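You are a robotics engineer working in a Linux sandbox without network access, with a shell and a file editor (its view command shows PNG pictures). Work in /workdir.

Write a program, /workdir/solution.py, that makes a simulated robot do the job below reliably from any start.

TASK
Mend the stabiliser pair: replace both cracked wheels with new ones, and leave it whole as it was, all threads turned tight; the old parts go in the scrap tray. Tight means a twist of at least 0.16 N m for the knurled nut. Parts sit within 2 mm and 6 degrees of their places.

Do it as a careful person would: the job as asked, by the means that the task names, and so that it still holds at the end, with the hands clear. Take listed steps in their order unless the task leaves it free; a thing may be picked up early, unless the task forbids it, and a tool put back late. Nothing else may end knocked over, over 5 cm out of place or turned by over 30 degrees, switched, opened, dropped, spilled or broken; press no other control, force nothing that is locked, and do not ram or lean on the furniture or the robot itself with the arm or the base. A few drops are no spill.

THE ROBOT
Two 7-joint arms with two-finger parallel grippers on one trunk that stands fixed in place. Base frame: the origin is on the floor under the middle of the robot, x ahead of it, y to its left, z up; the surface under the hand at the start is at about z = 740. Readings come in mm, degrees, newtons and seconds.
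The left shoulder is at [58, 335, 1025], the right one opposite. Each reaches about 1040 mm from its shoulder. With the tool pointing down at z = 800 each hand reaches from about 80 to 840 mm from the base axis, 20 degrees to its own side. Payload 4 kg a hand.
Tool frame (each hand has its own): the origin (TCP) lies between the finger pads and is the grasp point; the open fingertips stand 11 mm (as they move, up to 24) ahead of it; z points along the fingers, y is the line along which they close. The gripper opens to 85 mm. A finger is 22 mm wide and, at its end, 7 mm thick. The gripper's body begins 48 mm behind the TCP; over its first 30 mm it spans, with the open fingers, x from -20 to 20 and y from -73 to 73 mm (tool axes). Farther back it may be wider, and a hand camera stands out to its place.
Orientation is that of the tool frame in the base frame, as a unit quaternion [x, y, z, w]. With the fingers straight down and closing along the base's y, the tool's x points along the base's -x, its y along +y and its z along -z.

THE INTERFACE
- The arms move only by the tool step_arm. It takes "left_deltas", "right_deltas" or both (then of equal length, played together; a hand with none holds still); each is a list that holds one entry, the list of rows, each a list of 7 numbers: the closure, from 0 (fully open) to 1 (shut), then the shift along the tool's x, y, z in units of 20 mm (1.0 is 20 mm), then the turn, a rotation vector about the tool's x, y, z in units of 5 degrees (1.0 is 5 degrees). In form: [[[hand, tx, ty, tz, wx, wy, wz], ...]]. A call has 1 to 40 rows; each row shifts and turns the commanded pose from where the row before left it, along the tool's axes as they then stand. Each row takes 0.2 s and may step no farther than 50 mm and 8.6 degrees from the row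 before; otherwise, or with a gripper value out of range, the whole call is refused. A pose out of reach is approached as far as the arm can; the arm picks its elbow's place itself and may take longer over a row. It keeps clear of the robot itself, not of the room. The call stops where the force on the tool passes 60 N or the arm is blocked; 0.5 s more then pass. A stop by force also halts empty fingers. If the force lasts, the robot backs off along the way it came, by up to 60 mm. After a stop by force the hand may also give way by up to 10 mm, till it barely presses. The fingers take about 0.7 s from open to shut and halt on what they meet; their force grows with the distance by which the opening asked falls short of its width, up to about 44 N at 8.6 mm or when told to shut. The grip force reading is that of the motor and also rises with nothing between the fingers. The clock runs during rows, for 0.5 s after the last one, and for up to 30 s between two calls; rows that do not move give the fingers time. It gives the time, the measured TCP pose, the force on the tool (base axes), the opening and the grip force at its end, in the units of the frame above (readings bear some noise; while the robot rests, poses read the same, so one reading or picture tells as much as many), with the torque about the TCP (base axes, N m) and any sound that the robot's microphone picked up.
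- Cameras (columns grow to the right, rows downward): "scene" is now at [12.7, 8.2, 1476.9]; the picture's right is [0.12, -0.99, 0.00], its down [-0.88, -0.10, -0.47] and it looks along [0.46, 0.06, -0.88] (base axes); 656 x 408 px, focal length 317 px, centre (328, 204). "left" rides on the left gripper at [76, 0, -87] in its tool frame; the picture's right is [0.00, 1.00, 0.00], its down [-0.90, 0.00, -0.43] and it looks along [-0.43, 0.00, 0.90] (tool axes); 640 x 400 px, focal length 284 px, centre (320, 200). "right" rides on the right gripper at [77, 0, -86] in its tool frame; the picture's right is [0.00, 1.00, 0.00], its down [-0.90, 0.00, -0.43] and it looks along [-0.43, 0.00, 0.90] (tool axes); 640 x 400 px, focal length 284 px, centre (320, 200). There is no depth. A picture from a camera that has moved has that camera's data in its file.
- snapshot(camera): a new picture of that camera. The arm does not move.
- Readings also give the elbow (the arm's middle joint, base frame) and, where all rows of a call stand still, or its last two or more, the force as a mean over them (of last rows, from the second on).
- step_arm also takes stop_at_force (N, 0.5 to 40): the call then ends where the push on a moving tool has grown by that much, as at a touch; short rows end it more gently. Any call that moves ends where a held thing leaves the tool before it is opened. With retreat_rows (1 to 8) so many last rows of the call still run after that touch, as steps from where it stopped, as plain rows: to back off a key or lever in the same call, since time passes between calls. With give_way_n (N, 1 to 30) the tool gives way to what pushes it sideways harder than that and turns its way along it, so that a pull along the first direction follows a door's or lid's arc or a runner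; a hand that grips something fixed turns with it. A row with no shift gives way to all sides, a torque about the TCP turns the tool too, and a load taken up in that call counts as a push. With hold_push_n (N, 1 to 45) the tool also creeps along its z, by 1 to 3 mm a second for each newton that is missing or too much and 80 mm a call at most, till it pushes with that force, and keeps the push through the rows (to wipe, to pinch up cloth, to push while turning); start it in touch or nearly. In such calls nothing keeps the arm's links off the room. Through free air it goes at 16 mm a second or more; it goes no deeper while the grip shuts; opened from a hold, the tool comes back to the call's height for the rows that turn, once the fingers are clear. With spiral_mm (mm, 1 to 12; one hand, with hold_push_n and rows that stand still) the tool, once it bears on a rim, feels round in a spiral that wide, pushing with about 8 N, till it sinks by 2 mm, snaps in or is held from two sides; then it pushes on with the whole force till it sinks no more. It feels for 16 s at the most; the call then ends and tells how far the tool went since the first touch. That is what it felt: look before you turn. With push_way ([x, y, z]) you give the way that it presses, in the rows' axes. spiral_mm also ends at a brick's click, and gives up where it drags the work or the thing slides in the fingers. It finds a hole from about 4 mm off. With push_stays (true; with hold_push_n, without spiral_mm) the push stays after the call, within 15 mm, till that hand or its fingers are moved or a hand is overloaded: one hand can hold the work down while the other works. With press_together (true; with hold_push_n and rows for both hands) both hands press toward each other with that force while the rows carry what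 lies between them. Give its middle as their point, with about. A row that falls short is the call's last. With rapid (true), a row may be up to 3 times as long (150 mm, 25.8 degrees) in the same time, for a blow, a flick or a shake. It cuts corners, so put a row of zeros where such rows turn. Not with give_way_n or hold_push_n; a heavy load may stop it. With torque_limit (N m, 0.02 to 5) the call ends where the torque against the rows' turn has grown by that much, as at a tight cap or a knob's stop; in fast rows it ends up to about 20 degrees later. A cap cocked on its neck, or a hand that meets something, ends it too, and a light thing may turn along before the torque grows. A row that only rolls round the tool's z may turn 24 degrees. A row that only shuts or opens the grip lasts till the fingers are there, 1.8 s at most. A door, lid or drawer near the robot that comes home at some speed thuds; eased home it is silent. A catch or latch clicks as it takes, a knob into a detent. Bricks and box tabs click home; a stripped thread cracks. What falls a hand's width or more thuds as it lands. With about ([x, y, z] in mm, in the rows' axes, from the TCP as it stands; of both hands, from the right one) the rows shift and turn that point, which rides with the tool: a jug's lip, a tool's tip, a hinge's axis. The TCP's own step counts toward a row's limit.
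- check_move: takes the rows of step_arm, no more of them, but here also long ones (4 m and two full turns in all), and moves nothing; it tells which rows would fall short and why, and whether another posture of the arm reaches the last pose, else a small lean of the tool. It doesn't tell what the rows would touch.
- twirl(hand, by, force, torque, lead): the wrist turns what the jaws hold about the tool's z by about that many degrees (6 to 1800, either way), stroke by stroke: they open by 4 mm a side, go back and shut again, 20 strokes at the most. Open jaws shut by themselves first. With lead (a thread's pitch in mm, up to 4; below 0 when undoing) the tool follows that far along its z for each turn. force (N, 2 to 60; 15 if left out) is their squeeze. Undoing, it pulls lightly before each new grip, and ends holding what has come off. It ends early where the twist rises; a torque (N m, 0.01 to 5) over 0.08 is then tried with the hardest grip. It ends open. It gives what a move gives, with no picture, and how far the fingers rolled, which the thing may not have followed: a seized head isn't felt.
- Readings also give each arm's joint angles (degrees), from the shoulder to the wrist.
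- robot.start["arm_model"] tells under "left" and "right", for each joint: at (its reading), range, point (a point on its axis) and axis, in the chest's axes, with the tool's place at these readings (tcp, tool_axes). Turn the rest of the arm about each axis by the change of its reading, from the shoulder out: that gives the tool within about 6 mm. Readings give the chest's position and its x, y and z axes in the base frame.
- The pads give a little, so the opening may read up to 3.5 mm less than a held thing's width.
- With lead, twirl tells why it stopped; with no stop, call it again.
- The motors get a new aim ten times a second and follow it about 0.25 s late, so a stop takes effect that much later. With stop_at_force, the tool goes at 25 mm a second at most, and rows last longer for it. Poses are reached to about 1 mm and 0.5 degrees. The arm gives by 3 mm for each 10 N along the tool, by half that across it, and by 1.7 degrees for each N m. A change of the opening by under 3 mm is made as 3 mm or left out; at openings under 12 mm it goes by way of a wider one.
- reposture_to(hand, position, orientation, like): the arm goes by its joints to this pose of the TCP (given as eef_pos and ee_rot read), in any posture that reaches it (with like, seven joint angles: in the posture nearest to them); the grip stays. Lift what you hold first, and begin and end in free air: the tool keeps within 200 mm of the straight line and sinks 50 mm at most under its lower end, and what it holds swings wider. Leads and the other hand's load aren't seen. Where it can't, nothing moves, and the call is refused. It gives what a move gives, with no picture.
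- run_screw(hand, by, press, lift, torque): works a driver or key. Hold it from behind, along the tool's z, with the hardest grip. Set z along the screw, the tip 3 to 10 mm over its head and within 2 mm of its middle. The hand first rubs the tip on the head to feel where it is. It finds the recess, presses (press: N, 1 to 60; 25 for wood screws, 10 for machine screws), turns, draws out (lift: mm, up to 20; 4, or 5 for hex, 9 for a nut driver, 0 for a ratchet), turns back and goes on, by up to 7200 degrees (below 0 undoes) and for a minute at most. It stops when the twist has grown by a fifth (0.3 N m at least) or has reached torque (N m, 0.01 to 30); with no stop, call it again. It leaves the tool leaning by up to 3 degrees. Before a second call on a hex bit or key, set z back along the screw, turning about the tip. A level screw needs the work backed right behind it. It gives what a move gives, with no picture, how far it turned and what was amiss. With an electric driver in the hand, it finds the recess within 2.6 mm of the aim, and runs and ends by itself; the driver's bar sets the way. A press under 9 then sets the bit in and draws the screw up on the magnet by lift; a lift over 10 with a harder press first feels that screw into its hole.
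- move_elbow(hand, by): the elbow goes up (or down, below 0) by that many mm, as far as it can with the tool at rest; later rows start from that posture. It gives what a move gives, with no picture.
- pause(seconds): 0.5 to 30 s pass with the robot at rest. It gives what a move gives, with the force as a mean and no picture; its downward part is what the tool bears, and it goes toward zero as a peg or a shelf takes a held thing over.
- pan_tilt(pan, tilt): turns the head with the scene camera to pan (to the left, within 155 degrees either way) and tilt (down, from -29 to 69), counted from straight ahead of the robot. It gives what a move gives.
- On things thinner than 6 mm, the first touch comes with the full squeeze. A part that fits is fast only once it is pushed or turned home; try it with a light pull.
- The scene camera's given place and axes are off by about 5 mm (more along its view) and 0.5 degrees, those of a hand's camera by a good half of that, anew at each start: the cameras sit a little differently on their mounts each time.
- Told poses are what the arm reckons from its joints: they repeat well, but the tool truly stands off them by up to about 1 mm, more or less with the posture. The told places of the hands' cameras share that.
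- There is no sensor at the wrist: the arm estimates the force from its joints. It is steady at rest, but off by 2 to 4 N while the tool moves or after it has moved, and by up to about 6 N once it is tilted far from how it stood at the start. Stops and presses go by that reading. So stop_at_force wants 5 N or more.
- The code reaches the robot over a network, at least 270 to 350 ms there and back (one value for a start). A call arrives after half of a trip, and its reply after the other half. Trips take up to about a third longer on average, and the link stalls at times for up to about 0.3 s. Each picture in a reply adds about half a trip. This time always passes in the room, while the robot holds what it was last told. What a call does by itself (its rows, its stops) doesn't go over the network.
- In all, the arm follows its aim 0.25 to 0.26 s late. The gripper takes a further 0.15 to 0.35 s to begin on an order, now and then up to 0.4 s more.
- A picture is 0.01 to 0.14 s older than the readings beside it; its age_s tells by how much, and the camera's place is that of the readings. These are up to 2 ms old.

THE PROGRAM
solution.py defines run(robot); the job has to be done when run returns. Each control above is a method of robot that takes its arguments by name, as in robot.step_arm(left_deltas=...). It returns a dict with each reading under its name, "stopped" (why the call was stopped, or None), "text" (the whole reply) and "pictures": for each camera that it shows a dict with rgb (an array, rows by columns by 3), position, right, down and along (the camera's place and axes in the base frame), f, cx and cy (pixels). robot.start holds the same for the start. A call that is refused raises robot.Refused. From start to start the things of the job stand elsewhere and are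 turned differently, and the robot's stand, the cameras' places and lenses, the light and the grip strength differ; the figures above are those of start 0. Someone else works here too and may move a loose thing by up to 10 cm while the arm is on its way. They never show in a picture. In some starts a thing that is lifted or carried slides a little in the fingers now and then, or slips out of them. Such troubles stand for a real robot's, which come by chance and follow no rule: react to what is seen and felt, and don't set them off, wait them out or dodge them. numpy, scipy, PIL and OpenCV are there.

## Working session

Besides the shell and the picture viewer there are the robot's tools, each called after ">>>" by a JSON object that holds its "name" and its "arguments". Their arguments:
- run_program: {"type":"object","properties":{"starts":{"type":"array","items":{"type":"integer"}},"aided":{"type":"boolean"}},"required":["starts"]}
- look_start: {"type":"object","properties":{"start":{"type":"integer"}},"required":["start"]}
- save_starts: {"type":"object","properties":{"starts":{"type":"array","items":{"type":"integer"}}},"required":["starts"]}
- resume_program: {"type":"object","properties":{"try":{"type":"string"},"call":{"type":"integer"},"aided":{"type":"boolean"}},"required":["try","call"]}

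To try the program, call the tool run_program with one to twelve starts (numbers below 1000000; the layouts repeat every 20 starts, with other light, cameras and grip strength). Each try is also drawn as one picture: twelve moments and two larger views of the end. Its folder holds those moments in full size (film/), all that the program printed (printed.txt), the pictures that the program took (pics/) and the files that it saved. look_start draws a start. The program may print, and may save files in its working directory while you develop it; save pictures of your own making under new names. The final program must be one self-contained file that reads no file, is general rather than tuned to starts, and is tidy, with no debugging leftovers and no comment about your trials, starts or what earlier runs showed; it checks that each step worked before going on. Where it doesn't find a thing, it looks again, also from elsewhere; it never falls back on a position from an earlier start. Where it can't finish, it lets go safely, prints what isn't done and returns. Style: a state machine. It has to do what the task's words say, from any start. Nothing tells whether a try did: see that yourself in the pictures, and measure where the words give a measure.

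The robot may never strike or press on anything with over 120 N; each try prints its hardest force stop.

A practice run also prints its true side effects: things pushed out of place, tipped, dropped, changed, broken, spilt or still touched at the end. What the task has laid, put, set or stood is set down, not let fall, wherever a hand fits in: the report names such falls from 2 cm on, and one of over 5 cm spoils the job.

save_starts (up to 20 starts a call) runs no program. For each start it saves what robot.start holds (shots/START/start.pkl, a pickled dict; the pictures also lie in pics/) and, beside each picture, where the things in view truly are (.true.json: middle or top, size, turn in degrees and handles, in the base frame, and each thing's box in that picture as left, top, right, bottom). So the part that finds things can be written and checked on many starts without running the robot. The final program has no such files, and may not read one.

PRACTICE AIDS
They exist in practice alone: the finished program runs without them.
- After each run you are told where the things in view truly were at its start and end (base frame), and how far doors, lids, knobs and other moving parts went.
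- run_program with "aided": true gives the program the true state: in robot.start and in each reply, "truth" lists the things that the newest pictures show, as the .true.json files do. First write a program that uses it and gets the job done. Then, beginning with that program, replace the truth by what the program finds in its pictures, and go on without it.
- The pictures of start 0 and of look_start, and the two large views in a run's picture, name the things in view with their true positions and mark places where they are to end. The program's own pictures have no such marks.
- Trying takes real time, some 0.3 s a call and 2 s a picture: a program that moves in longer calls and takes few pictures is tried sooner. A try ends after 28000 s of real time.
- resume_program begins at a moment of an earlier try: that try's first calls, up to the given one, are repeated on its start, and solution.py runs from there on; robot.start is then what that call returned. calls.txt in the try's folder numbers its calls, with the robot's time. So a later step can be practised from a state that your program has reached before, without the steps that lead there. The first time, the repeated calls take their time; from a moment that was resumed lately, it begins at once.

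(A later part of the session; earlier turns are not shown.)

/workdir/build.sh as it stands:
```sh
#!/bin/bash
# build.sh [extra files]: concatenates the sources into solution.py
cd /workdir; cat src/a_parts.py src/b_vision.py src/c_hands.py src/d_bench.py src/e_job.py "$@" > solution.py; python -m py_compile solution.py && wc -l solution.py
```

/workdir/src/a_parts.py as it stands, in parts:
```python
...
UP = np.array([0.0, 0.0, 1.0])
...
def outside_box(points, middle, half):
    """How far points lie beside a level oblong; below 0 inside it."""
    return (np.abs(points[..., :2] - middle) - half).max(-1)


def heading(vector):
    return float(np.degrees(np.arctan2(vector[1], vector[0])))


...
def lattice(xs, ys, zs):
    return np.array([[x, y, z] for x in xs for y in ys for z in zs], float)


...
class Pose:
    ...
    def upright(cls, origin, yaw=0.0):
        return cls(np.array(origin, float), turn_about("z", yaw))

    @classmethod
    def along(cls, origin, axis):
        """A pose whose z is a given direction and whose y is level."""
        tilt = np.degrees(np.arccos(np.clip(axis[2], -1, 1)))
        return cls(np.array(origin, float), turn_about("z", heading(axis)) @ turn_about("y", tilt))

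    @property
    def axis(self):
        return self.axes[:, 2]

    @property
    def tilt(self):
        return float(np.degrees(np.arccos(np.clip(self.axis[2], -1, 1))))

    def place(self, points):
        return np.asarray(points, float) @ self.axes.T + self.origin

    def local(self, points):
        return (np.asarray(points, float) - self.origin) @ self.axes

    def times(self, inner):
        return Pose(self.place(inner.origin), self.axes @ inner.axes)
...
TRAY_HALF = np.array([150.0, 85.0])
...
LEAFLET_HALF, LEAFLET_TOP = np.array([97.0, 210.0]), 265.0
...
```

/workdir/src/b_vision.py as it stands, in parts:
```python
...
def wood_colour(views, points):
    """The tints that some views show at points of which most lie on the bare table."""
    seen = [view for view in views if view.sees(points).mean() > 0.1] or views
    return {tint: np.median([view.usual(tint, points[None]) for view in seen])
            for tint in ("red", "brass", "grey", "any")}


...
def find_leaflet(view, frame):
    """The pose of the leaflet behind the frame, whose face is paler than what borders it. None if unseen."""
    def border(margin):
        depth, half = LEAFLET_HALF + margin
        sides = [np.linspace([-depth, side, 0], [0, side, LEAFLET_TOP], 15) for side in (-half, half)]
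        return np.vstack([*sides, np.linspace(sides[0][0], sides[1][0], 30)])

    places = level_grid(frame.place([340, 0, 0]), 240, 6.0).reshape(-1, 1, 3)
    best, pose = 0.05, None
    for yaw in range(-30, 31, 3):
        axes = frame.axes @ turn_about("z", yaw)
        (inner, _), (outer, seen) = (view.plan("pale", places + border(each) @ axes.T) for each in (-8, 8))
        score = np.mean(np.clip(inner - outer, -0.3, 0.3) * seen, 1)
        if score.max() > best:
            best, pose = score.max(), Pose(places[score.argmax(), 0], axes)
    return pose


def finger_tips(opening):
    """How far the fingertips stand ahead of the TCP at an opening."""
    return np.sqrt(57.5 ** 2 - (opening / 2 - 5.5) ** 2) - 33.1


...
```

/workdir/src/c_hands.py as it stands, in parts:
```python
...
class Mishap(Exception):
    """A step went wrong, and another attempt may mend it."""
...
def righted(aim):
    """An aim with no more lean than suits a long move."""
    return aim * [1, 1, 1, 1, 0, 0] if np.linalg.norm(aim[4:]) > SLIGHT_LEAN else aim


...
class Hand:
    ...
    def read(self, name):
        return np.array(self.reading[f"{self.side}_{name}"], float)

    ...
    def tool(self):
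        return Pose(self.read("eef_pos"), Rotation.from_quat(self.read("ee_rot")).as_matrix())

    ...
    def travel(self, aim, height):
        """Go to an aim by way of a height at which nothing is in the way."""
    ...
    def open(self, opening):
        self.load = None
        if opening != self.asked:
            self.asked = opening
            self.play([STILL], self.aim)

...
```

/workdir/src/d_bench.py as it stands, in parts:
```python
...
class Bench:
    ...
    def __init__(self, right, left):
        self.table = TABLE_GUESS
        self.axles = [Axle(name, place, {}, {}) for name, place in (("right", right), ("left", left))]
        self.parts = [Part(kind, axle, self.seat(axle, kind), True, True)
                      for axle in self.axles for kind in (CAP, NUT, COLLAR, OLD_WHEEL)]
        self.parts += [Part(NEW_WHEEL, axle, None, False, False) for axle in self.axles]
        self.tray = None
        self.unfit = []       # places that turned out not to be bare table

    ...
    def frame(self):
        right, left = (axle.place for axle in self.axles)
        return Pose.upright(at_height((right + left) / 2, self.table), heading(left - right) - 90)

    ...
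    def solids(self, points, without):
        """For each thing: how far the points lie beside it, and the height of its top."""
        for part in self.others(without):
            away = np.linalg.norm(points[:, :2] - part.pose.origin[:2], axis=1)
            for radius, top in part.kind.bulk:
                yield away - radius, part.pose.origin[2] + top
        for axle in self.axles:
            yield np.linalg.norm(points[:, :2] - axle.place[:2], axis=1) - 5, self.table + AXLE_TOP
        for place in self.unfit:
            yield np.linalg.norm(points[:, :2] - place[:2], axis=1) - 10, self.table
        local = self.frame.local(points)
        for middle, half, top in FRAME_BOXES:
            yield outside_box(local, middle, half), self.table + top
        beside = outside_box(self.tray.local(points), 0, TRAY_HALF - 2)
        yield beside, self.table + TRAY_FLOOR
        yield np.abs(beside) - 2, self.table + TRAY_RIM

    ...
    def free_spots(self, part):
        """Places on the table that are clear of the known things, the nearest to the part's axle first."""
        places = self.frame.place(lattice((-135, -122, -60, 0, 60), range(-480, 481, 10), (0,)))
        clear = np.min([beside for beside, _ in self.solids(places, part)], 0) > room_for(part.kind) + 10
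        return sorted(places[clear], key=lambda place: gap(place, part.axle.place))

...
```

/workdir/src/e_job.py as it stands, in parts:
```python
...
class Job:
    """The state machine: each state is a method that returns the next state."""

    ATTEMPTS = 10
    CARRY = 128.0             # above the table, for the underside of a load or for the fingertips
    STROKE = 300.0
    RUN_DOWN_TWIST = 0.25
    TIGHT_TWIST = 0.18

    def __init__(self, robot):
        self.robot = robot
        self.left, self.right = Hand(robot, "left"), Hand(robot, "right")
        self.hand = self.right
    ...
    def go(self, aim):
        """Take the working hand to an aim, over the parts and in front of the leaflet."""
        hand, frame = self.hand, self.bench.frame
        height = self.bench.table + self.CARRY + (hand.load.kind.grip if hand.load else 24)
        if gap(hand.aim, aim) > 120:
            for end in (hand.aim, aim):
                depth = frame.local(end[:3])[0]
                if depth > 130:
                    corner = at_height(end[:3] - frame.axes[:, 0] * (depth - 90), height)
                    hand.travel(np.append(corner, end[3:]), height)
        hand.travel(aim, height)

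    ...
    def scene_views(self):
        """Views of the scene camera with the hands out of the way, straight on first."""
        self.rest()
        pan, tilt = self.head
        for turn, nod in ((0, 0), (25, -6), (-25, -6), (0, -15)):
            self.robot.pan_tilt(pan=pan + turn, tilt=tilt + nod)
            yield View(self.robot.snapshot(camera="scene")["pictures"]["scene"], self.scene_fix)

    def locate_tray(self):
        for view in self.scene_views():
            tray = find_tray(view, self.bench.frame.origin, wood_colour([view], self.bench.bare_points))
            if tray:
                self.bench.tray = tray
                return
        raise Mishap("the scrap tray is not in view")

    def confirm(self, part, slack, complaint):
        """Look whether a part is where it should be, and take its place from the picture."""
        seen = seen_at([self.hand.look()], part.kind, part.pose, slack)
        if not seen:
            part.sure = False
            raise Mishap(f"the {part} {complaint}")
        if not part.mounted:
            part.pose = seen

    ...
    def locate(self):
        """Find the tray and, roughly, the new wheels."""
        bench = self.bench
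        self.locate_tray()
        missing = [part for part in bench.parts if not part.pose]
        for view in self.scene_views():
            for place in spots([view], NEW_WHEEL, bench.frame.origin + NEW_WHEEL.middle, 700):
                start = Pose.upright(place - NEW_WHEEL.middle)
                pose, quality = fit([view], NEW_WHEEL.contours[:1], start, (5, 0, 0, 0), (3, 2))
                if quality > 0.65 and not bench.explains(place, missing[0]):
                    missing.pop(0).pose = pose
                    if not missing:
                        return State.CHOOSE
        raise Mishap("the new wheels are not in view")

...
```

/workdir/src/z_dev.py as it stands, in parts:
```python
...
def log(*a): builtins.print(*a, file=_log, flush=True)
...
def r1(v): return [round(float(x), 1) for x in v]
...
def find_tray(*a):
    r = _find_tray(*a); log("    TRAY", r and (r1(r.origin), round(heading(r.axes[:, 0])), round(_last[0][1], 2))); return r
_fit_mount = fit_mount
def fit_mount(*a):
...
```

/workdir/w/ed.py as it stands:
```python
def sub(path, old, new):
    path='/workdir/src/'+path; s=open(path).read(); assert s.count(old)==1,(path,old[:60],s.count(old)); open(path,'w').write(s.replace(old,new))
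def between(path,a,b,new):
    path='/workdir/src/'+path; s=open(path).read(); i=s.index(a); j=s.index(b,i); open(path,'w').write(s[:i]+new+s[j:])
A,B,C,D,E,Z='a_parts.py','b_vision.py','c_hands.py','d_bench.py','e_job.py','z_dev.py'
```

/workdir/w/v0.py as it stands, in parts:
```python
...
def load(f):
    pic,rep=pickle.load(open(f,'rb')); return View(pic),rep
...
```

```bash
cd /workdir; python3 - <<'E'
exec(open('w/ed.py').read())
sub(B,'240, 6.0).reshape(-1, 1, 3)\n    best, pose = 0.05, None\n    for yaw in range(-30, 31, 3):','240, 8.0).reshape(-1, 1, 3)\n    best, pose = 0.12, None\n    for yaw in range(-28, 29, 4):')
sub(D,'        self.tray = None\n','        self.tray = self.leaflet = None\n')
sub(D,'''        beside = outside_box(self.tray.local(points), 0, TRAY_HALF - 2)
''','''        yield outside_box(self.leaflet.local(points), 0, LEAFLET_HALF + 15), self.table + LEAFLET_TOP
        beside = outside_box(self.tray.local(points), 0, TRAY_HALF - 2)
''')
sub(D,'lattice((-135, -122, -60, 0, 60), range','lattice((-135, -122, -60, 0, 60, 120), range')
sub(C,'''    @property
    def bend(self):''','''    @property
    def hang(self):
        """How far the load or the fingertips reach below the TCP, as the tool stands or when upright."""
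        points = self.grasp.place(self.load.kind.hull) if self.load else UP[None] * finger_tips(0)
        return max(points[:, 2].max(), self.tool.origin[2] - self.tool.place(points)[:, 2].min())

    @property
    def bend(self):''')
sub(E,'height = self.bench.table + self.CARRY + (hand.load.kind.grip if hand.load else 24)','height = self.bench.table + self.CARRY + hand.hang')
sub(E,'hand.travel(np.append(corner, end[3:]), height)','hand.travel(righted(np.append(corner, end[3:])), height)')
sub(E,'# above the table, for the underside of a load or for the fingertips','# above the table, for the lowest point of a load or of the fingers')
between(E,'    def locate_tray(self):','    def confirm(','''    def seek(self, name, finder):
        """What a finder makes of the first scene view that shows its thing."""
        for view in self.scene_views():
            found = finder(view)
            if found:
                return found
        raise Mishap(f"the {name} is not in view")

    def locate_tray(self):
        centre, bare = self.bench.frame.origin, self.bench.bare_points
        self.bench.tray = self.seek("tray", lambda view: find_tray(view, centre, wood_colour([view], bare)))

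''')
sub(E,'''        """Find the tray and, roughly, the new wheels."""
        bench = self.bench
''','''        """Find the leaflet, the tray and, roughly, the new wheels."""
        bench = self.bench
        bench.leaflet = self.seek("leaflet", lambda view: find_leaflet(view, bench.frame))
''')
sub(Z,'_fit_mount = fit_mount','''_find_leaflet = find_leaflet
def find_leaflet(*a):
    r = _find_leaflet(*a); log("    LEAFLET", r and (r1(r.origin), round(heading(r.axes[:, 0])))); return r
_fit_mount = fit_mount''')
E
./build.sh src/z_dev.py; awk 'length>110' src/[a-e]_*.py; time python3 w/leaf.py 019 020; cat src/z_drop.py
```

```text
1609 solution.py
72
dx [-7.84 -7.84 -3.72  4.84 13.09 15.85 16.13]
dy [-9.14 -9.14 -9.    2.09 10.31 18.25 18.25]
yaw [-2. -2. -1.  0.  1.  2.  2.]
time [0.85 0.86 0.98 1.18 1.42 1.5  1.52]
score [0.26 0.26 0.28 0.29 0.3  0.3  0.3 ]
019_start49/pics/008_scene.png [ 7.28 18.25  1.    1.04  0.29]
019_start49/pics/063_scene.png [ 7.28 18.25  1.    0.97  0.29]
019_start49/pics/065_scene.png [ 7.28 18.25  1.    1.02  0.29]
020_start58/pics/008_scene.png [15.85 -4.56 -2.    1.2   0.29]
020_start58/pics/063_scene.png [16.13  3.44 -2.    1.29  0.29]
020_start58/pics/065_scene.png [15.85 -4.56 -2.    1.08  0.29]
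019_start41/pics/008_scene.png [15.    5.    0.    1.42  0.3 ]
019_start41/pics/063_scene.png [15.    5.    0.    1.34  0.3 ]
019_start40/pics/063_scene.png [-2.   -9.    0.    1.33  0.26]
019_start40/pics/065_scene.png [-2.   -9.    0.    1.29  0.26]
019_start40/pics/008_scene.png [-2.   -9.    0.    1.2   0.26]
019_start42/pics/064_scene.png [9.44 7.47 2.   1.45 0.27]

# forced drops in mid-carry, one axle only
_play = Hand.play
DROPS = {}
def play(self, rows, end, **options):
    job = JOB
    if self.load and not self.load.mounted and not options and job.steps and gap(self.aim, end) > 30 and job.state != "finish" and job.state != "park" or (
            self.load and job.state == "park" and job.step.goal is State.PARK and not options and gap(self.aim, end) > 30):
        key = str(job.step)
        DROPS.setdefault(key, int(RNG.random() < 0.5) if self.load.kind.radius > 30 or job.step.goal is State.PARK else 2)
        if DROPS[key]:
            DROPS[key] -= 1; job.mishaps = 0
            k = int(RNG.integers(0, len(rows))); c = 1 - (self.load.kind.width + 8) / WIDE
            sent = [[1.0 if i < k - 1 else c, *map(float, r)] for i, r in enumerate(rows[:k + 2])]
            self.reading = self.robot.step_arm(**{f"{self.side}_deltas": [sent]})
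            self.aim = self.measured(); log("    DROP", self.load.kind.name, "near", r1(self.aim[:3]))
            return _play(self, [STILL], self.aim)
    return _play(self, rows, end, **options)
Hand.play = play
PEEK = False
_survey = Job.survey
def survey(self):
    r = _survey(self); axle = self.bench.axles[int(RNG.integers(2))]
    self.steps = [s for s in self.steps if s.part.axle is axle]; self.inspections = 9
    return r
Job.survey = survey
Job.inspect = lambda self: State.FINISH
real	0m45.879s
user	1m24.691s
sys	0m2.415s
```

>>> {"name": "run_program", "arguments": {"starts": [51,60,61,62,63,64,65,66,67,68,71,78]}}

```text
start 51: the program ran to its end; ended at 2440 s after 1223 calls; force stops 0; side effects: none; picture: runs/024_start51/film.png
truly, at the start (base frame, mm): new red wheel middle [340.0, 282.0, 760.0], turned 149.0 degrees; axle collar middle [395.0, 35.0, 821.0], turned -90.0 degrees; new red wheel middle [687.0, 209.0, 760.0], turned 8.0 degrees; axle collar middle [395.0, -135.0, 821.0], turned -90.0 degrees; knurled nut middle [395.0, 35.0, 832.0], turned -90.0 degrees; end cap middle [395.0, 35.0, 848.0], turned -90.0 degrees; knurled nut middle [395.0, -135.0, 832.0], turned -90.0 degrees; end cap middle [395.0, -135.0, 848.0], turned -90.0 degrees; cracked wheel middle [395.0, 35.0, 796.0], turned -90.0 degrees; cracked wheel middle [395.0, -135.0, 796.0], turned -90.0 degrees; scrap tray top [383.0, -343.0, 744.0], turned -80.0 degrees; scrap tray middle [383.0, -343.0, 758.0], turned -80.0 degrees; leaflet middle [698.0, -132.0, 873.0], turned -91.0 degrees
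truly, at the end (base frame, mm): new red wheel middle [394.0, 35.0, 796.0], turned 121.0 degrees; axle collar middle [395.0, 35.0, 821.0], turned -91.0 degrees; new red wheel middle [395.0, -135.0, 796.0], turned -37.0 degrees; knurled nut middle [395.0, 35.0, 832.0], turned -163.0 degrees; end cap middle [395.0, 35.0, 848.0], turned -87.0 degrees; knurled nut middle [395.0, -135.0, 832.0], turned 12.0 degrees; end cap middle [395.0, -135.0, 848.0], turned -92.0 degrees; cracked wheel middle [319.0, -354.0, 764.0], turned -70.0 degrees; cracked wheel middle [448.0, -330.0, 764.0], turned -120.0 degrees; scrap tray top [383.0, -343.0, 744.0], turned -80.0 degrees; scrap tray middle [383.0, -343.0, 758.0], turned -80.0 degrees
end t 2439.9 calls 1223 left 0

start 60: the program ran to its end; ended at 1677 s after 758 calls; force stops 0; side effects: none; picture: runs/024_start60/film.png
truly, at the start (base frame, mm): new red wheel middle [298.0, 306.0, 760.0], turned -97.0 degrees; axle collar middle [395.0, 135.0, 821.0], turned -90.0 degrees; new red wheel middle [433.0, 492.0, 760.0], turned -118.0 degrees; axle collar middle [395.0, -35.0, 821.0], turned -90.0 degrees; knurled nut middle [395.0, 135.0, 832.0], turned -90.0 degrees; end cap middle [395.0, 135.0, 848.0], turned -90.0 degrees; knurled nut middle [395.0, -35.0, 832.0], turned -90.0 degrees; end cap middle [395.0, -35.0, 848.0], turned -90.0 degrees; cracked wheel middle [395.0, 135.0, 796.0], turned -90.0 degrees; cracked wheel middle [395.0, -35.0, 796.0], turned -90.0 degrees; scrap tray top [432.0, -317.0, 744.0], turned -93.0 degrees; scrap tray middle [432.0, -317.0, 758.0], turned -93.0 degrees; leaflet middle [713.0, 147.0, 873.0], turned -90.0 degrees
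truly, at the end (base frame, mm): new red wheel middle [395.0, 135.0, 796.0], turned -113.0 degrees; axle collar middle [395.0, 135.0, 821.0], turned -91.0 degrees; new red wheel middle [395.0, -35.0, 796.0], turned 169.0 degrees; knurled nut middle [395.0, 135.0, 832.0], turned -124.0 degrees; end cap middle [395.0, 135.0, 848.0], turned -84.0 degrees; knurled nut middle [395.0, -35.0, 832.0], turned -51.0 degrees; end cap middle [395.0, -35.0, 848.0], turned -46.0 degrees; cracked wheel middle [360.0, -309.0, 764.0], turned -137.0 degrees; cracked wheel middle [494.0, -316.0, 764.0], turned -123.0 degrees; scrap tray top [432.0, -317.0, 744.0], turned -93.0 degrees; scrap tray middle [432.0, -317.0, 758.0], turned -93.0 degrees
end t 1676.6 calls 758 left 0

start 61: the program ran to its end; ended at 1743 s after 804 calls; force stops 0; side effects: none; picture: runs/024_start61/film.png
truly, at the start (base frame, mm): new red wheel middle [325.0, 160.0, 760.0], turned -1.0 degrees; axle collar middle [395.0, -15.0, 821.0], turned -90.0 degrees; new red wheel middle [622.0, 157.0, 760.0], turned -119.0 degrees; axle collar middle [395.0, -185.0, 821.0], turned -90.0 degrees; knurled nut middle [395.0, -15.0, 832.0], turned -90.0 degrees; end cap middle [395.0, -15.0, 848.0], turned -90.0 degrees; knurled nut middle [395.0, -185.0, 832.0], turned -90.0 degrees; end cap middle [395.0, -185.0, 848.0], turned -90.0 degrees; cracked wheel middle [395.0, -15.0, 796.0], turned -90.0 degrees; cracked wheel middle [395.0, -185.0, 796.0], turned -90.0 degrees; scrap tray top [409.0, -482.0, 744.0], turned -118.0 degrees; scrap tray middle [409.0, -482.0, 758.0], turned -118.0 degrees; leaflet middle [712.0, -161.0, 873.0], turned -90.0 degrees
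truly, at the end (base frame, mm): new red wheel middle [395.0, -15.0, 796.0], turned -18.0 degrees; axle collar middle [394.0, -15.0, 821.0], turned -89.0 degrees; new red wheel middle [395.0, -185.0, 796.0], turned -111.0 degrees; axle collar middle [395.0, -186.0, 821.0], turned -90.0 degrees; knurled nut middle [395.0, -15.0, 832.0], turned -124.0 degrees; end cap middle [395.0, -15.0, 848.0], turned -83.0 degrees; knurled nut middle [395.0, -185.0, 832.0], turned -11.0 degrees; end cap middle [395.0, -185.0, 848.0], turned -86.0 degrees; cracked wheel middle [352.0, -443.0, 764.0], turned -151.0 degrees; cracked wheel middle [469.0, -507.0, 764.0], turned -133.0 degrees; scrap tray top [409.0, -482.0, 744.0], turned -118.0 degrees; scrap tray middle [409.0, -482.0, 758.0], turned -118.0 degrees; leaflet middle [712.0, -161.0, 873.0], turned -90.0 degrees
end t 1742.7 calls 804 left 0

start 62: the program ran to its end; ended at 1644 s after 721 calls; force stops 0; side effects: none; picture: runs/024_start62/film.png
truly, at the start (base frame, mm): new red wheel middle [371.0, 270.0, 760.0], turned 176.0 degrees; axle collar middle [495.0, 85.0, 821.0], turned -90.0 degrees; new red wheel middle [608.0, 271.0, 760.0], turned 60.0 degrees; axle collar middle [495.0, -85.0, 821.0], turned -90.0 degrees; knurled nut middle [495.0, 85.0, 832.0], turned -90.0 degrees; end cap middle [495.0, 85.0, 848.0], turned -90.0 degrees; knurled nut middle [495.0, -85.0, 832.0], turned -90.0 degrees; end cap middle [495.0, -85.0, 848.0], turned -90.0 degrees; cracked wheel middle [495.0, 85.0, 796.0], turned -90.0 degrees; cracked wheel middle [495.0, -85.0, 796.0], turned -90.0 degrees; scrap tray top [516.0, -302.0, 744.0], turned -78.0 degrees; scrap tray middle [516.0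, -302.0, 758.0], turned -78.0 degrees
truly, at the end (base frame, mm): new red wheel middle [495.0, 85.0, 796.0], turned 157.0 degrees; axle collar middle [495.0, 85.0, 821.0], turned -93.0 degrees; new red wheel middle [495.0, -85.0, 796.0], turned 22.0 degrees; knurled nut middle [495.0, 85.0, 832.0], turned -154.0 degrees; end cap middle [495.0, 85.0, 848.0], turned -27.0 degrees; knurled nut middle [495.0, -85.0, 832.0], turned 10.0 degrees; end cap middle [495.0, -85.0, 848.0], turned -97.0 degrees; cracked wheel middle [449.0, -315.0, 764.0], turned -127.0 degrees; cracked wheel middle [580.0, -284.0, 764.0], turned -115.0 degrees; scrap tray top [516.0, -302.0, 744.0], turned -78.0 degrees; scrap tray middle [516.0, -302.0, 758.0], turned -78.0 degrees
end t 1643.6 calls 721 left 0

start 63: the program ran to its end; ended at 1679 s after 764 calls; force stops 0; side effects: none; picture: runs/024_start63/film.png
truly, at the start (base frame, mm): new red wheel middle [362.0, 234.0, 760.0], turned 162.0 degrees; axle collar middle [445.0, 35.0, 821.0], turned -90.0 degrees; new red wheel middle [593.0, 264.0, 760.0], turned 62.0 degrees; axle collar middle [445.0, -135.0, 821.0], turned -90.0 degrees; knurled nut middle [445.0, 35.0, 832.0], turned -90.0 degrees; end cap middle [445.0, 35.0, 848.0], turned -90.0 degrees; knurled nut middle [445.0, -135.0, 832.0], turned -90.0 degrees; end cap middle [445.0, -135.0, 848.0], turned -90.0 degrees; cracked wheel middle [445.0, 35.0, 796.0], turned -90.0 degrees; cracked wheel middle [445.0, -135.0, 796.0], turned -90.0 degrees; scrap tray top [521.0, -360.0, 744.0], turned -107.0 degrees; scrap tray middle [521.0, -360.0, 758.0], turned -107.0 degrees; leaflet middle [822.0, -46.0, 873.0], turned -86.0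 degrees
truly, at the end (base frame, mm): new red wheel middle [445.0, 35.0, 796.0], turned 141.0 degrees; axle collar middle [445.0, 35.0, 821.0], turned -90.0 degrees; new red wheel middle [445.0, -135.0, 796.0], turned 18.0 degrees; knurled nut middle [445.0, 35.0, 832.0], turned -118.0 degrees; end cap middle [445.0, 35.0, 848.0], turned -93.0 degrees; knurled nut middle [445.0, -135.0, 832.0], turned 10.0 degrees; end cap middle [445.0, -135.0, 848.0], turned -93.0 degrees; cracked wheel middle [461.0, -343.0, 764.0], turned -132.0 degrees; cracked wheel middle [591.0, -381.0, 764.0], turned -126.0 degrees; scrap tray top [521.0, -360.0, 744.0], turned -107.0 degrees; scrap tray middle [521.0, -360.0, 758.0], turned -107.0 degrees
end t 1679.0 calls 764 left 0

start 64: the program ran to its end; ended at 1660 s after 771 calls; force stops 0; side effects: none; picture: runs/024_start64/film.png
truly, at the start (base frame, mm): new red wheel middle [294.0, 215.0, 760.0], turned -111.0 degrees; axle collar middle [395.0, -15.0, 821.0], turned -90.0 degrees; new red wheel middle [513.0, 178.0, 760.0], turned 160.0 degrees; axle collar middle [395.0, -185.0, 821.0], turned -90.0 degrees; knurled nut middle [395.0, -15.0, 832.0], turned -90.0 degrees; end cap middle [395.0, -15.0, 848.0], turned -90.0 degrees; knurled nut middle [395.0, -185.0, 832.0], turned -90.0 degrees; end cap middle [395.0, -185.0, 848.0], turned -90.0 degrees; cracked wheel middle [395.0, -15.0, 796.0], turned -90.0 degrees; cracked wheel middle [395.0, -185.0, 796.0], turned -90.0 degrees; scrap tray top [481.0, -461.0, 744.0], turned -62.0 degrees; scrap tray middle [481.0, -461.0, 758.0], turned -62.0 degrees; leaflet middle [742.0, -60.0, 873.0], turned -91.0 degrees
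truly, at the end (base frame, mm): new red wheel middle [395.0, -15.0, 796.0], turned -136.0 degrees; axle collar middle [395.0, -15.0, 821.0], turned -86.0 degrees; new red wheel middle [394.0, -185.0, 796.0], turned 117.0 degrees; axle collar middle [395.0, -186.0, 821.0], turned -90.0 degrees; knurled nut middle [395.0, -15.0, 832.0], turned -137.0 degrees; end cap middle [395.0, -15.0, 848.0], turned -86.0 degrees; knurled nut middle [395.0, -185.0, 832.0], turned -2.0 degrees; end cap middle [395.0, -185.0, 848.0], turned -85.0 degrees; cracked wheel middle [425.0, -492.0, 764.0], turned -154.0 degrees; cracked wheel middle [542.0, -427.0, 764.0], turned -121.0 degrees; scrap tray top [481.0, -461.0, 744.0], turned -62.0 degrees; scrap tray middle [481.0, -461.0, 758.0], turned -62.0 degrees
end t 1659.4 calls 771 left 0

start 65: the program ran to its end; ended at 1680 s after 731 calls; force stops 0; side effects: none; picture: runs/024_start65/film.png
truly, at the start (base frame, mm): new red wheel middle [338.0, 433.0, 760.0], turned -124.0 degrees; axle collar middle [395.0, 135.0, 821.0], turned -90.0 degrees; new red wheel middle [566.0, 384.0, 760.0], turned -22.0 degrees; knurled nut middle [395.0, 135.0, 832.0], turned -90.0 degrees; end cap middle [395.0, 135.0, 848.0], turned -90.0 degrees; knurled nut middle [395.0, -35.0, 832.0], turned -90.0 degrees; end cap middle [395.0, -35.0, 848.0], turned -90.0 degrees; cracked wheel middle [395.0, 135.0, 796.0], turned -90.0 degrees; cracked wheel middle [395.0, -35.0, 796.0], turned -90.0 degrees; scrap tray top [511.0, -324.0, 744.0], turned -77.0 degrees
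truly, at the end (base frame, mm): new red wheel middle [395.0, 135.0, 796.0], turned -178.0 degrees; axle collar middle [394.0, 135.0, 821.0], turned -82.0 degrees; new red wheel middle [395.0, -35.0, 796.0], turned -80.0 degrees; knurled nut middle [395.0, 135.0, 832.0], turned -122.0 degrees; end cap middle [395.0, 135.0, 848.0], turned -83.0 degrees; knurled nut middle [395.0, -35.0, 832.0], turned -7.0 degrees; end cap middle [395.0, -35.0, 848.0], turned -80.0 degrees; cracked wheel middle [450.0, -336.0, 764.0], turned -141.0 degrees; cracked wheel middle [579.0, -305.0, 764.0], turned -127.0 degrees; scrap tray top [511.0, -324.0, 744.0], turned -77.0 degrees; scrap tray middle [511.0, -324.0, 758.0], turned -77.0 degrees
end t 1679.8 calls 731 left 0

start 66: the program ran to its end; ended at 1576 s after 707 calls; force stops 0; side effects: none; picture: runs/024_start66/film.png
truly, at the start (base frame, mm): new red wheel middle [284.0, 321.0, 760.0], turned 142.0 degrees; axle collar middle [395.0, 135.0, 821.0], turned -90.0 degrees; new red wheel middle [462.0, 353.0, 760.0], turned -63.0 degrees; axle collar middle [395.0, -35.0, 821.0], turned -90.0 degrees; knurled nut middle [395.0, 135.0, 832.0], turned -90.0 degrees; end cap middle [395.0, 135.0, 848.0], turned -90.0 degrees; knurled nut middle [395.0, -35.0, 832.0], turned -90.0 degrees; end cap middle [395.0, -35.0, 848.0], turned -90.0 degrees; cracked wheel middle [395.0, 135.0, 796.0], turned -90.0 degrees; cracked wheel middle [395.0, -35.0, 796.0], turned -90.0 degrees; scrap tray top [479.0, -274.0, 744.0], turned -80.0 degrees; scrap tray middle [479.0, -274.0, 758.0], turned -80.0 degrees; leaflet middle [770.0, 28.0, 873.0], turned -93.0 degrees
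truly, at the end (base frame, mm): new red wheel middle [395.0, 134.0, 796.0], turned 128.0 degrees; axle collar middle [395.0, 135.0, 821.0], turned -91.0 degrees; new red wheel middle [395.0, -35.0, 796.0], turned -109.0 degrees; knurled nut middle [395.0, 135.0, 832.0], turned -120.0 degrees; end cap middle [395.0, 135.0, 848.0], turned -85.0 degrees; knurled nut middle [395.0, -35.0, 832.0], turned 10.0 degrees; end cap middle [395.0, -35.0, 848.0], turned -153.0 degrees; cracked wheel middle [419.0, -287.0, 764.0], turned -134.0 degrees; cracked wheel middle [549.0, -264.0, 764.0], turned -122.0 degrees; scrap tray top [479.0, -274.0, 744.0], turned -80.0 degrees; scrap tray middle [479.0, -274.0, 758.0], turned -80.0 degrees
end t 1575.4 calls 707 left 0

start 67: the program ran to its end; ended at 1702 s after 769 calls; force stops 0; side effects: none; picture: runs/024_start67/film.png
truly, at the start (base frame, mm): new red wheel middle [345.0, 356.0, 760.0], turned 124.0 degrees; axle collar middle [445.0, 85.0, 821.0], turned -90.0 degrees; new red wheel middle [564.0, 382.0, 760.0], turned -75.0 degrees; axle collar middle [445.0, -85.0, 821.0], turned -90.0 degrees; knurled nut middle [445.0, 85.0, 832.0], turned -90.0 degrees; end cap middle [445.0, 85.0, 848.0], turned -90.0 degrees; knurled nut middle [445.0, -85.0, 832.0], turned -90.0 degrees; end cap middle [445.0, -85.0, 848.0], turned -90.0 degrees; cracked wheel middle [445.0, 85.0, 796.0], turned -90.0 degrees; cracked wheel middle [445.0, -85.0, 796.0], turned -90.0 degrees; scrap tray top [418.0, -379.0, 744.0], turned -90.0 degrees; scrap tray middle [418.0, -379.0, 758.0], turned -90.0 degrees; leaflet middle [776.0, 2.0, 873.0], turned -106.0 degrees
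truly, at the end (base frame, mm): new red wheel middle [445.0, 85.0, 796.0], turned 91.0 degrees; axle collar middle [445.0, 85.0, 821.0], turned -89.0 degrees; new red wheel middle [445.0, -85.0, 796.0], turned -132.0 degrees; knurled nut middle [445.0, 85.0, 832.0], turned -126.0 degrees; end cap middle [445.0, 85.0, 848.0], turned 148.0 degrees; knurled nut middle [445.0, -85.0, 832.0], turned 4.0 degrees; end cap middle [445.0, -85.0, 848.0], turned -28.0 degrees; cracked wheel middle [350.0, -376.0, 764.0], turned -149.0 degrees; cracked wheel middle [483.0, -376.0, 764.0], turned -127.0 degrees; scrap tray top [418.0, -379.0, 744.0], turned -90.0 degrees; scrap tray middle [418.0, -379.0, 758.0], turned -90.0 degrees
end t 1702.1 calls 769 left 0

start 68: the program ran to its end; ended at 1679 s after 810 calls; force stops 0; side effects: none; picture: runs/024_start68/film.png
truly, at the start (base frame, mm): new red wheel middle [357.0, 337.0, 760.0], turned -128.0 degrees; axle collar middle [445.0, 85.0, 821.0], turned -90.0 degrees; new red wheel middle [550.0, 288.0, 760.0], turned -169.0 degrees; axle collar middle [445.0, -85.0, 821.0], turned -90.0 degrees; knurled nut middle [445.0, 85.0, 832.0], turned -90.0 degrees; end cap middle [445.0, 85.0, 848.0], turned -90.0 degrees; knurled nut middle [445.0, -85.0, 832.0], turned -90.0 degrees; end cap middle [445.0, -85.0, 848.0], turned -90.0 degrees; cracked wheel middle [445.0, 85.0, 796.0], turned -90.0 degrees; cracked wheel middle [445.0, -85.0, 796.0], turned -90.0 degrees; scrap tray top [429.0, -381.0, 744.0], turned -84.0 degrees
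truly, at the end (base frame, mm): new red wheel middle [445.0, 85.0, 796.0], turned -164.0 degrees; axle collar middle [444.0, 85.0, 821.0], turned -89.0 degrees; new red wheel middle [445.0, -86.0, 796.0], turned 149.0 degrees; knurled nut middle [445.0, 85.0, 832.0], turned -136.0 degrees; end cap middle [445.0, 85.0, 848.0], turned -151.0 degrees; knurled nut middle [445.0, -85.0, 832.0], turned 19.0 degrees; end cap middle [445.0, -85.0, 848.0], turned -89.0 degrees; cracked wheel middle [364.0, -387.0, 764.0], turned -151.0 degrees; cracked wheel middle [497.0, -373.0, 764.0], turned -126.0 degrees; scrap tray top [429.0, -381.0, 744.0], turned -84.0 degrees; scrap tray middle [429.0, -381.0, 758.0], turned -84.0 degrees
end t 1679.3 calls 810 left 0

start 71: the program ran to its end; ended at 1650 s after 721 calls; force stops 0; side effects: none; picture: runs/024_start71/film.png
truly, at the start (base frame, mm): new red wheel middle [340.0, 282.0, 760.0], turned 149.0 degrees; axle collar middle [395.0, 35.0, 821.0], turned -90.0 degrees; new red wheel middle [687.0, 209.0, 760.0], turned 8.0 degrees; axle collar middle [395.0, -135.0, 821.0], turned -90.0 degrees; knurled nut middle [395.0, 35.0, 832.0], turned -90.0 degrees; end cap middle [395.0, 35.0, 848.0], turned -90.0 degrees; knurled nut middle [395.0, -135.0, 832.0], turned -90.0 degrees; end cap middle [395.0, -135.0, 848.0], turned -90.0 degrees; cracked wheel middle [395.0, 35.0, 796.0], turned -90.0 degrees; cracked wheel middle [395.0, -135.0, 796.0], turned -90.0 degrees; scrap tray top [383.0, -343.0, 744.0], turned -80.0 degrees; leaflet middle [698.0, -132.0, 873.0], turned -91.0 degrees; scrap tray middle [383.0, -343.0, 758.0], turned -80.0 degrees
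truly, at the end (base frame, mm): new red wheel middle [395.0, 35.0, 796.0], turned 124.0 degrees; axle collar middle [396.0, 35.0, 821.0], turned -97.0 degrees; new red wheel middle [395.0, -135.0, 796.0], turned -35.0 degrees; knurled nut middle [395.0, 35.0, 832.0], turned -132.0 degrees; end cap middle [395.0, 35.0, 848.0], turned 94.0 degrees; knurled nut middle [395.0, -135.0, 832.0], turned 8.0 degrees; end cap middle [395.0, -135.0, 848.0], turned -92.0 degrees; cracked wheel middle [315.0, -354.0, 764.0], turned 155.0 degrees; cracked wheel middle [449.0, -329.0, 764.0], turned -122.0 degrees; scrap tray top [383.0, -343.0, 744.0], turned -80.0 degrees; scrap tray middle [383.0, -343.0, 758.0], turned -80.0 degrees
end t 1650.2 calls 721 left 0

start 78: the program ran to its end; ended at 1581 s after 692 calls; force stops 0; side effects: none; picture: runs/024_start78/film.png
truly, at the start (base frame, mm): new red wheel middle [450.0, 331.0, 760.0], turned -80.0 degrees; axle collar middle [395.0, 35.0, 821.0], turned -90.0 degrees; new red wheel middle [547.0, 173.0, 760.0], turned -160.0 degrees; axle collar middle [395.0, -135.0, 821.0], turned -90.0 degrees; knurled nut middle [395.0, 35.0, 832.0], turned -90.0 degrees; end cap middle [395.0, 35.0, 848.0], turned -90.0 degrees; knurled nut middle [395.0, -135.0, 832.0], turned -90.0 degrees; end cap middle [395.0, -135.0, 848.0], turned -90.0 degrees; cracked wheel middle [395.0, 35.0, 796.0], turned -90.0 degrees; cracked wheel middle [395.0, -135.0, 796.0], turned -90.0 degrees; scrap tray top [459.0, -374.0, 744.0], turned -63.0 degrees; scrap tray middle [459.0, -374.0, 758.0], turned -63.0 degrees; leaflet middle [767.0, 91.0, 873.0], turned -88.0 degrees
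truly, at the end (base frame, mm): new red wheel middle [395.0, 34.0, 796.0], turned -125.0 degrees; axle collar middle [395.0, 35.0, 821.0], turned -95.0 degrees; new red wheel middle [395.0, -136.0, 796.0], turned 162.0 degrees; knurled nut middle [395.0, 35.0, 832.0], turned -121.0 degrees; end cap middle [395.0, 35.0, 848.0], turned -100.0 degrees; knurled nut middle [395.0, -135.0, 832.0], turned 2.0 degrees; end cap middle [395.0, -135.0, 848.0], turned -96.0 degrees; cracked wheel middle [400.0, -405.0, 764.0], turned -152.0 degrees; cracked wheel middle [518.0, -345.0, 764.0], turned -122.0 degrees; scrap tray top [459.0, -374.0, 744.0], turned -63.0 degrees; scrap tray middle [459.0, -374.0, 758.0], turned -63.0 degrees
end t 1580.6 calls 692 left 0
```

```bash
cd /workdir; for d in runs/024_start*; do echo "== ${d:14}: $(grep PRINT $d/log.txt | grep -v 'Not done' | cut -c7-90 | tr '\n' '|')"; echo "     $(grep TWIST $d/log.txt | awk '{printf "%s@%s ", $2,$5}')"; done
```

```text
== 51: Tighten: the knurled nut of the left axle jams above its seat.|
     0.05@92.1 0.38@86.3 0.34@86.3 0.12@94.8 0.02@94.7 0.09@94.5 0.03@94.1 -0.02@93.8 0.14@91.4 -0.08@91.1 -0.06@90.7 0.04@90.2 -0.05@90.1 -0.07@89.6 0.3@89.6 0.34@89.6 -0.02@94.9 -0.05@94.6 -0.04@93.2 -0.12@91.8 0.03@90.9 -0.04@88.4 0.33@87.9 0.25@87.9 
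== 60: Lift: the cracked wheel slipped out of the fingers.|Grip: the end cap of the right axle is no longer there.|
     0.3@86.0 0.24@86.0 0.02@94.2 -0.01@92.4 0.29@86.7 0.31@86.7 
== 61: 
     0.43@86.0 0.31@86.0 0.04@94.8 0.05@94.7 -0.01@94.1 0.02@93.0 0.13@90.1 -0.05@88.4 0.28@88.0 0.37@88.0 
== 62: Grip: the fingers missed the knurled nut.|
     0.29@86.1 0.3@86.1 0.1@88.8 0.05@88.7 0.28@86.7 0.31@86.7 
== 63: 
     0.33@86.1 0.37@86.1 -0.05@93.1 0.05@93.0 -0.09@92.6 0.02@91.8 0.34@87.4 0.26@87.4 
== 64: 
     0.05@91.2 0.03@89.8 0.26@86.7 0.25@86.7 0.04@93.9 0.05@90.6 -0.02@88.9 0.21@87.0 0.31@87.0 
== 65: 
     0.0@94.7 -0.05@93.7 0.27@86.7 0.27@86.7 0.26@86.0 0.23@86.0 
== 66: 
     0.3@86.0 0.27@86.0 0.07@94.4 0.23@86.3 0.38@86.3 
== 67: Lift: the end cap slipped out of the fingers.|
     -0.01@94.9 0.04@91.8 -0.01@91.2 0.27@87.0 0.29@87.0 0.26@86.0 0.35@86.0 
== 68: 
     0.03@92.0 -0.05@88.7 0.02@87.4 0.35@87.0 0.21@87.0 0.02@92.5 0.06@92.3 -0.01@90.6 -0.02@89.2 0.26@87.3 0.24@87.3 
== 71: 
     0.34@86.1 0.16@86.1 0.33@86.0 0.3@86.0 0.29@86.0 0.27@86.0 
== 78: 
     0.31@86.0 0.3@86.0 0.03@88.2 0.35@86.3 0.33@86.3 
```

```bash
cd /workdir; n=$(grep -n PRINT runs/024_start62/log.txt | head -1 | cut -d: -f1); sed -n "$((n-16)),$((n+32))p" runs/024_start62/log.txt | cut -c1-200; grep -n "SEEN park knurled" runs/024_start62/log.txt
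```

```text
 490 t1180 r n1 c0.49 d[0.0, 0.0, 0.0] w8  p [494.3, -83.7, 851.2] F [2.8, 1.0, 2.2] T 0.14 o 42.8 q [33, 37, 6, 92, -5, 51, -1]  
 491 t1181 r n1 c0.49 d[0.0, 0.0, 0.0] w8  p [494.0, -84.2, 851.3] F [-0.6, 0.2, 1.1] T 0.13 o 42.8 q [34, 37, 8, 92, -7, 51, -7]  
    TWIST 0.3 nut z 86.1
== CHOOSE fit the knurled nut of the left axle t 1181.4
 492 t1183 r n2 c0.49 d[0.0, 0.0, -40.7] w0  p [494.1, -84.5, 891.9] F [0.9, 0.5, 0.0] T -0.02 o 42.8 q [34, 34, 8, 90, -6, 57, -8]  
 493 t1186 r n11 c0.49 d[-197.7, 334.8, -118.3] w-13  p [439.6, -469.9, 1009.5] F [0.4, -1.2, 1.7] T 0.13 o 42.8 q [-10, 15, 14, 96, -4, 69, 54]  
== GRIP fit the knurled nut of the left axle t 1186.4
 494 t1190 l n13 c0.46 d[308.4, 138.8, 118.3] w100  p [370.9, 89.5, 891.7] F [-0.3, -0.1, -1.5] T -0.12 o 45.6 q [13, 27, -33, 109, 18, 50, 74]  
 495 t1192 l n2 c0.46 d[0.0, 0.0, 66.7] w0  p [371.1, 91.0, 825.3] F [0.5, -2.0, -1.2] T -0.07 o 45.6 q [17, 33, -29, 114, 24, 39, 69]  
 496 t1192 snapshot {'camera': 'left'}
    SEEN grip knurled nut True q 0.95 shift [-0.1, 0.1] at [371.3, 91.1, 745.6] tilt 0
 497 t1194 l n1 c0.46 d[-0.0, 0.1, 15.0] w0  p [370.5, 90.7, 810.6] F [0.0, -1.2, 0.3] T -0.16 o 45.6 q [18, 35, -27, 114, 26, 36, 68]  
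 498 t1198 l n15 c0.46 d[0.0, 0.0, 45.0] w0 {'stop_at_force': 7.0} p [370.9, 90.5, 765.6] F [-1.4, -1.6, -1.1] T -0.14 o 45.6 q [21, 40, -23, 116, 30, 29, 64]  
 499 t1199 l n1 c0.46 d[-0.4, 0.1, 0.4] w-0  p [371.2, 90.4, 765.9] F [-1.3, -1.6, -1.0] T -0.14 o 45.6 q [21, 40, -23, 116, 30, 29, 64]  
 500 t1200 l n1 c0.46 d[-0.4, 0.2, 0.6] w-0  p [371.1, 91.3, 765.0] F [-1.5, -2.9, -1.0] T -0.27 o 45.6 q [22, 40, -22, 116, 30, 30, 64]  
 501 t1202 l n1 c1.00 d[0.0, 0.0, 0.0] w0  p [371.1, 91.6, 764.6] F [-1.0, -2.6, -1.0] T -0.27 o 0.0 q [22, 40, -22, 116, 30, 30, 64]  
PRINT Grip: the fingers missed the knurled nut.
== RECOVER fit the knurled nut of the left axle t 1201.9
 502 t1204 l n1 c0.46 d[0.0, 0.0, 0.0] w0  p [371.1, 91.6, 764.6] F [-1.2, -2.6, -1.1] T -0.29 o 45.6 q [22, 40, -22, 116, 30, 30, 64]  
== CHOOSE fit the knurled nut of the left axle t 1203.6
== SEARCH fit the knurled nut of the left axle t 1203.6
 503 t1205 l n4 c0.46 d[0.0, 0.0, -126.7] w0  p [371.0, 91.1, 891.6] F [-1.1, -0.3, -2.9] T -0.2 o 45.6 q [13, 27, -34, 109, 19, 50, 74]  
 504 t1207 l n4 c0.46 d[0.0, 0.0, -4.1] w28  p [371.9, 91.2, 895.1] F [-0.4, -1.3, -2.8] T -0.15 o 45.6 q [8, 28, -41, 109, 24, 52, 96]  
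 505 t1208 l n1 c0.00 d[0.0, 0.0, 0.0] w0  p [371.7, 91.3, 894.9] F [-0.5, -1.4, -2.8] T -0.16 o 85.2 q [8, 28, -41, 109, 24, 52, 96]  
 506 t1208 snapshot {'camera': 'left'}
 507 t1213 l n15 c0.00 d[0.0, 0.0, 0.0] w-120  p [371.3, 90.7, 895.5] F [-0.8, 0.3, -1.6] T -0.13 o 85.2 q [29, 23, -11, 109, 5, 48, -5]  
 508 t1213 snapshot {'camera': 'left'}
 509 t1217 l n15 c0.00 d[0.0, 0.0, 0.0] w-120  p [370.6, 91.7, 895.3] F [-1.3, -1.9, -1.2] T -0.12 o 85.2 q [51, 22, 19, 111, -9, 48, -110]  
 510 t1217 snapshot {'camera': 'left'}
    rest knurled nut spot [315.1, 143.6, 745.6] q 0.92 at [314.0, 141.8, 745.4] tilt 1
    FOUND knurled nut  at [314.0, 141.7, 745.6] tilt 0
== CHOOSE fit the knurled nut of the left axle t 1217.2
== GRIP fit the knurled nut of the left axle t 1217.2
 511 t1226 l n24 c0.00 d[-38.6, -25.6, 4.1] w189  p [313.5, 142.0, 890.7] F [-0.2, -2.1, -0.9] T -0.18 o 85.2 q [15, 16, -27, 123, 11, 43, 58]  
 512 t1227 l n2 c0.00 d[0.0, 0.0, 66.7] w0  p [313.3, 142.5, 823.5] F [0.1, -0.2, -0.3] T -0.13 o 85.2 q [21, 25, -20, 128, 18, 30, 52]  
 513 t1228 l n1 c0.46 d[0.0, 0.0, 0.0] w0  p [313.2, 142.3, 823.9] F [0.6, 0.0, -0.5] T -0.08 o 46.5 q [21, 25, -20, 128, 18, 29, 52]  
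 514 t1228 snapshot {'camera': 'left'}
    SEEN grip knurled nut True q 1.0 shift [0.3, -0.3] at [314.3, 141.5, 745.6] tilt 0
 515 t1230 l n1 c0.46 d[0.2, -0.4, 15.0] w0  p [314.4, 142.1, 808.5] F [1.2, -0.9, -1.2] T -0.1 o 46.5 q [22, 28, -18, 129, 19, 26, 50]  
 516 t1234 l n15 c0.46 d[0.0, 0.0, 45.0] w0 {'stop_at_force': 7.0} p [313.8, 141.5, 763.4] F [-1.2, 0.6, -1.1] T -0.15 o 46.5 q [28, 34, -12, 131, 24, 17, 46]  
 517 t1235 l n1 c0.46 d[-0.1, -0.3, -0.9] w0  p [314.2, 141.4, 764.8] F [-0.7, 0.6, -1.7] T -0.24 o 46.5 q [28, 34, -12, 131, 24, 17, 46]  
 518 t1236 l n1 c1.00 d[0.0, 0.0, 0.0] w0  p [314.1, 141.4, 764.7] F [-0.5, 0.4, -1.5] T -0.3 o 30.1 q [28, 34, -12, 130, 24, 17, 46]  
== LIFT fit the knurled nut of the left axle t 1236.4
 519 t1238 l n2 c1.00 d[0.0, 0.0, -15.0] w0  p [314.8, 141.7, 779.9] F [0.3, -1.0, -3.4] T -0.32 o 30.1 q [26, 32, -14, 130, 23, 20, 47]  
== SLIDE_ON fit the knurled nut of the left axle t 1237.6
 520 t1239 l n3 c1.00 d[0.0, 0.0, -112.8] w0  p [314.4, 141.8, 893.3] F [-0.1, -1.9, -1.6] T -0.3 o 30.1 q [14, 16, -27, 122, 10, 44, 58]  
 521 t1241 l n5 c1.00 d[12.3, -188.5, -0.0] w-7  p [495.1, 85.9, 891.7] F [0.1, -0.3, -1.3] T -0.11 o 30.1 q [16, 36, -21, 89, 14, 58, 58]  
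 522 t1242 l n1 c1.00 d[0.0, 0.0, 7.0] w0  p [493.9, 85.9, 885.1] F [1.3, -1.3, -1.8] T -0.17 o 30.1 q [16, 36, -21, 89, 15, 57, 58]  
 523 t1243 l n1 c1.00 d[0.2, -0.6, -0.4] w-0  p [495.7, 85.3, 885.7] F [0.6, -0.5, -2.6] T -0.26 o 30.1 q [17, 37, -21, 89, 15, 57, 58]  
154:    SEEN park knurled nut True q 0.88 shift [-0.7, 1.3] at [371.3, -28.0, 745.6] tilt 0
294:    SEEN park knurled nut True q 1.0 shift [-0.1, 0.5] at [371.4, 91.0, 745.6] tilt 0
```

```bash
cd /workdir; n=$(grep -n "== TIGHTEN fit the knurled nut of the left" runs/024_start51/log.txt | head -1 | cut -d: -f1); sed -n "$n,$((n+420))p" runs/024_start51/log.txt | grep -E "torque_limit|TWIST|PRINT" | cut -c1-220 | head -34
```

```text
 541 t1230 l n37 c1.00 d[0.0, 0.0, 1.3] w300 {'torque_limit': 0.25} p [395.5, 35.3, 860.3] F [-1.6, -0.5, 1.1] T 0.1 o 30.0 q [46, 31, 8, 102, -6, 47, -102] the torque grew by the amount as 
    TWIST 0.12 nut z 94.8
 565 t1266 l n37 c1.00 d[0.0, 0.0, 1.3] w300 {'torque_limit': 0.25} p [395.3, 35.3, 859.6] F [-0.7, 0.5, 1.0] T 0.04 o 30.0 q [49, 31, 11, 103, -8, 47, -112] the torque grew by the amount as 
    TWIST 0.02 nut z 94.7
 591 t1304 l n37 c1.00 d[0.0, 0.0, 1.3] w300 {'torque_limit': 0.25} p [395.4, 35.1, 859.5] F [-1.1, 1.0, 1.3] T 0.17 o 30.0 q [44, 31, 4, 102, -3, 47, -87] the torque grew by the amount as 
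    TWIST 0.09 nut z 94.5
 616 t1343 l n37 c1.00 d[0.0, 0.0, 1.3] w300 {'torque_limit': 0.25} p [395.5, 34.8, 859.0] F [0.0, -0.4, 0.8] T 0.21 o 29.7 q [35, 32, -9, 102, 6, 47, -46] the torque grew by the amount as 
    TWIST 0.03 nut z 94.1
 641 t1380 l n37 c1.00 d[0.0, 0.0, 1.3] w300 {'torque_limit': 0.25} p [395.5, 35.4, 859.1] F [-0.8, -0.5, 2.4] T 0.19 o 29.7 q [45, 31, 6, 102, -4, 47, -85] the torque grew by the amount as 
    TWIST -0.02 nut z 93.8
 665 t1423 l n37 c1.00 d[0.0, 0.0, 1.3] w300 {'torque_limit': 0.25} p [395.1, 34.8, 857.2] F [-1.2, -0.3, 1.8] T 0.0 o 30.0 q [6, 46, -59, 101, 45, 60, 115]  
 673 t1450 l n37 c1.00 d[0.0, 0.0, 1.3] w300 {'torque_limit': 0.25} p [394.9, 34.9, 856.8] F [-1.8, 1.1, 0.9] T 0.12 o 29.7 q [8, 44, -54, 101, 42, 57, 98] the torque grew by the amount as 
    TWIST 0.14 nut z 91.4
 697 t1492 l n37 c1.00 d[0.0, 0.0, 1.3] w300 {'torque_limit': 0.25} p [395.4, 34.9, 855.6] F [-0.9, -0.6, 0.3] T 0.09 o 29.7 q [40, 32, -2, 102, 1, 46, -62] the torque grew by the amount as 
    TWIST -0.08 nut z 91.1
 721 t1528 l n37 c1.00 d[0.0, 0.0, 1.3] w300 {'torque_limit': 0.25} p [395.6, 35.2, 855.5] F [-0.2, -0.3, 0.9] T 0.21 o 29.7 q [40, 32, -1, 102, 1, 46, -60] the torque grew by the amount as 
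    TWIST -0.06 nut z 90.7
 745 t1566 l n37 c1.00 d[0.0, 0.0, 1.3] w300 {'torque_limit': 0.25} p [395.5, 34.7, 855.4] F [-0.3, -0.7, 1.2] T 0.17 o 29.7 q [34, 32, -11, 102, 8, 46, -28] the torque grew by the amount as 
    TWIST 0.04 nut z 90.2
 769 t1601 l n37 c1.00 d[0.0, 0.0, 1.3] w300 {'torque_limit': 0.25} p [395.5, 35.8, 854.8] F [-1.3, 0.2, 0.0] T 0.33 o 30.0 q [51, 32, 14, 103, -10, 46, -104] the torque grew by the amount as 
    TWIST -0.05 nut z 90.1
 794 t1641 l n37 c1.00 d[0.0, 0.0, 1.3] w300 {'torque_limit': 0.25} p [394.7, 35.0, 854.5] F [-0.5, 0.2, 1.5] T 0.31 o 30.0 q [38, 32, -6, 102, 4, 46, -43] the torque grew by the amount as 
    TWIST -0.07 nut z 89.6
 819 t1675 l n37 c1.00 d[0.0, 0.0, 1.3] w300 {'torque_limit': 0.25} p [395.1, 36.0, 854.8] F [-2.5, 0.2, 0.1] T -0.06 o 30.0 q [57, 33, 23, 103, -16, 48, -124] the torque grew by the amount as 
    TWIST 0.3 nut z 89.6
    TWIST 0.34 nut z 89.6
PRINT Tighten: the knurled nut of the left axle jams above its seat.
 932 t1947 l n37 c1.00 d[0.0, 0.0, 1.3] w300 {'torque_limit': 0.25} p [395.3, 35.6, 860.0] F [-1.8, -0.4, 1.4] T -0.01 o 30.0 q [53, 31, 18, 103, -13, 47, -98] the torque grew by the amount as 
```

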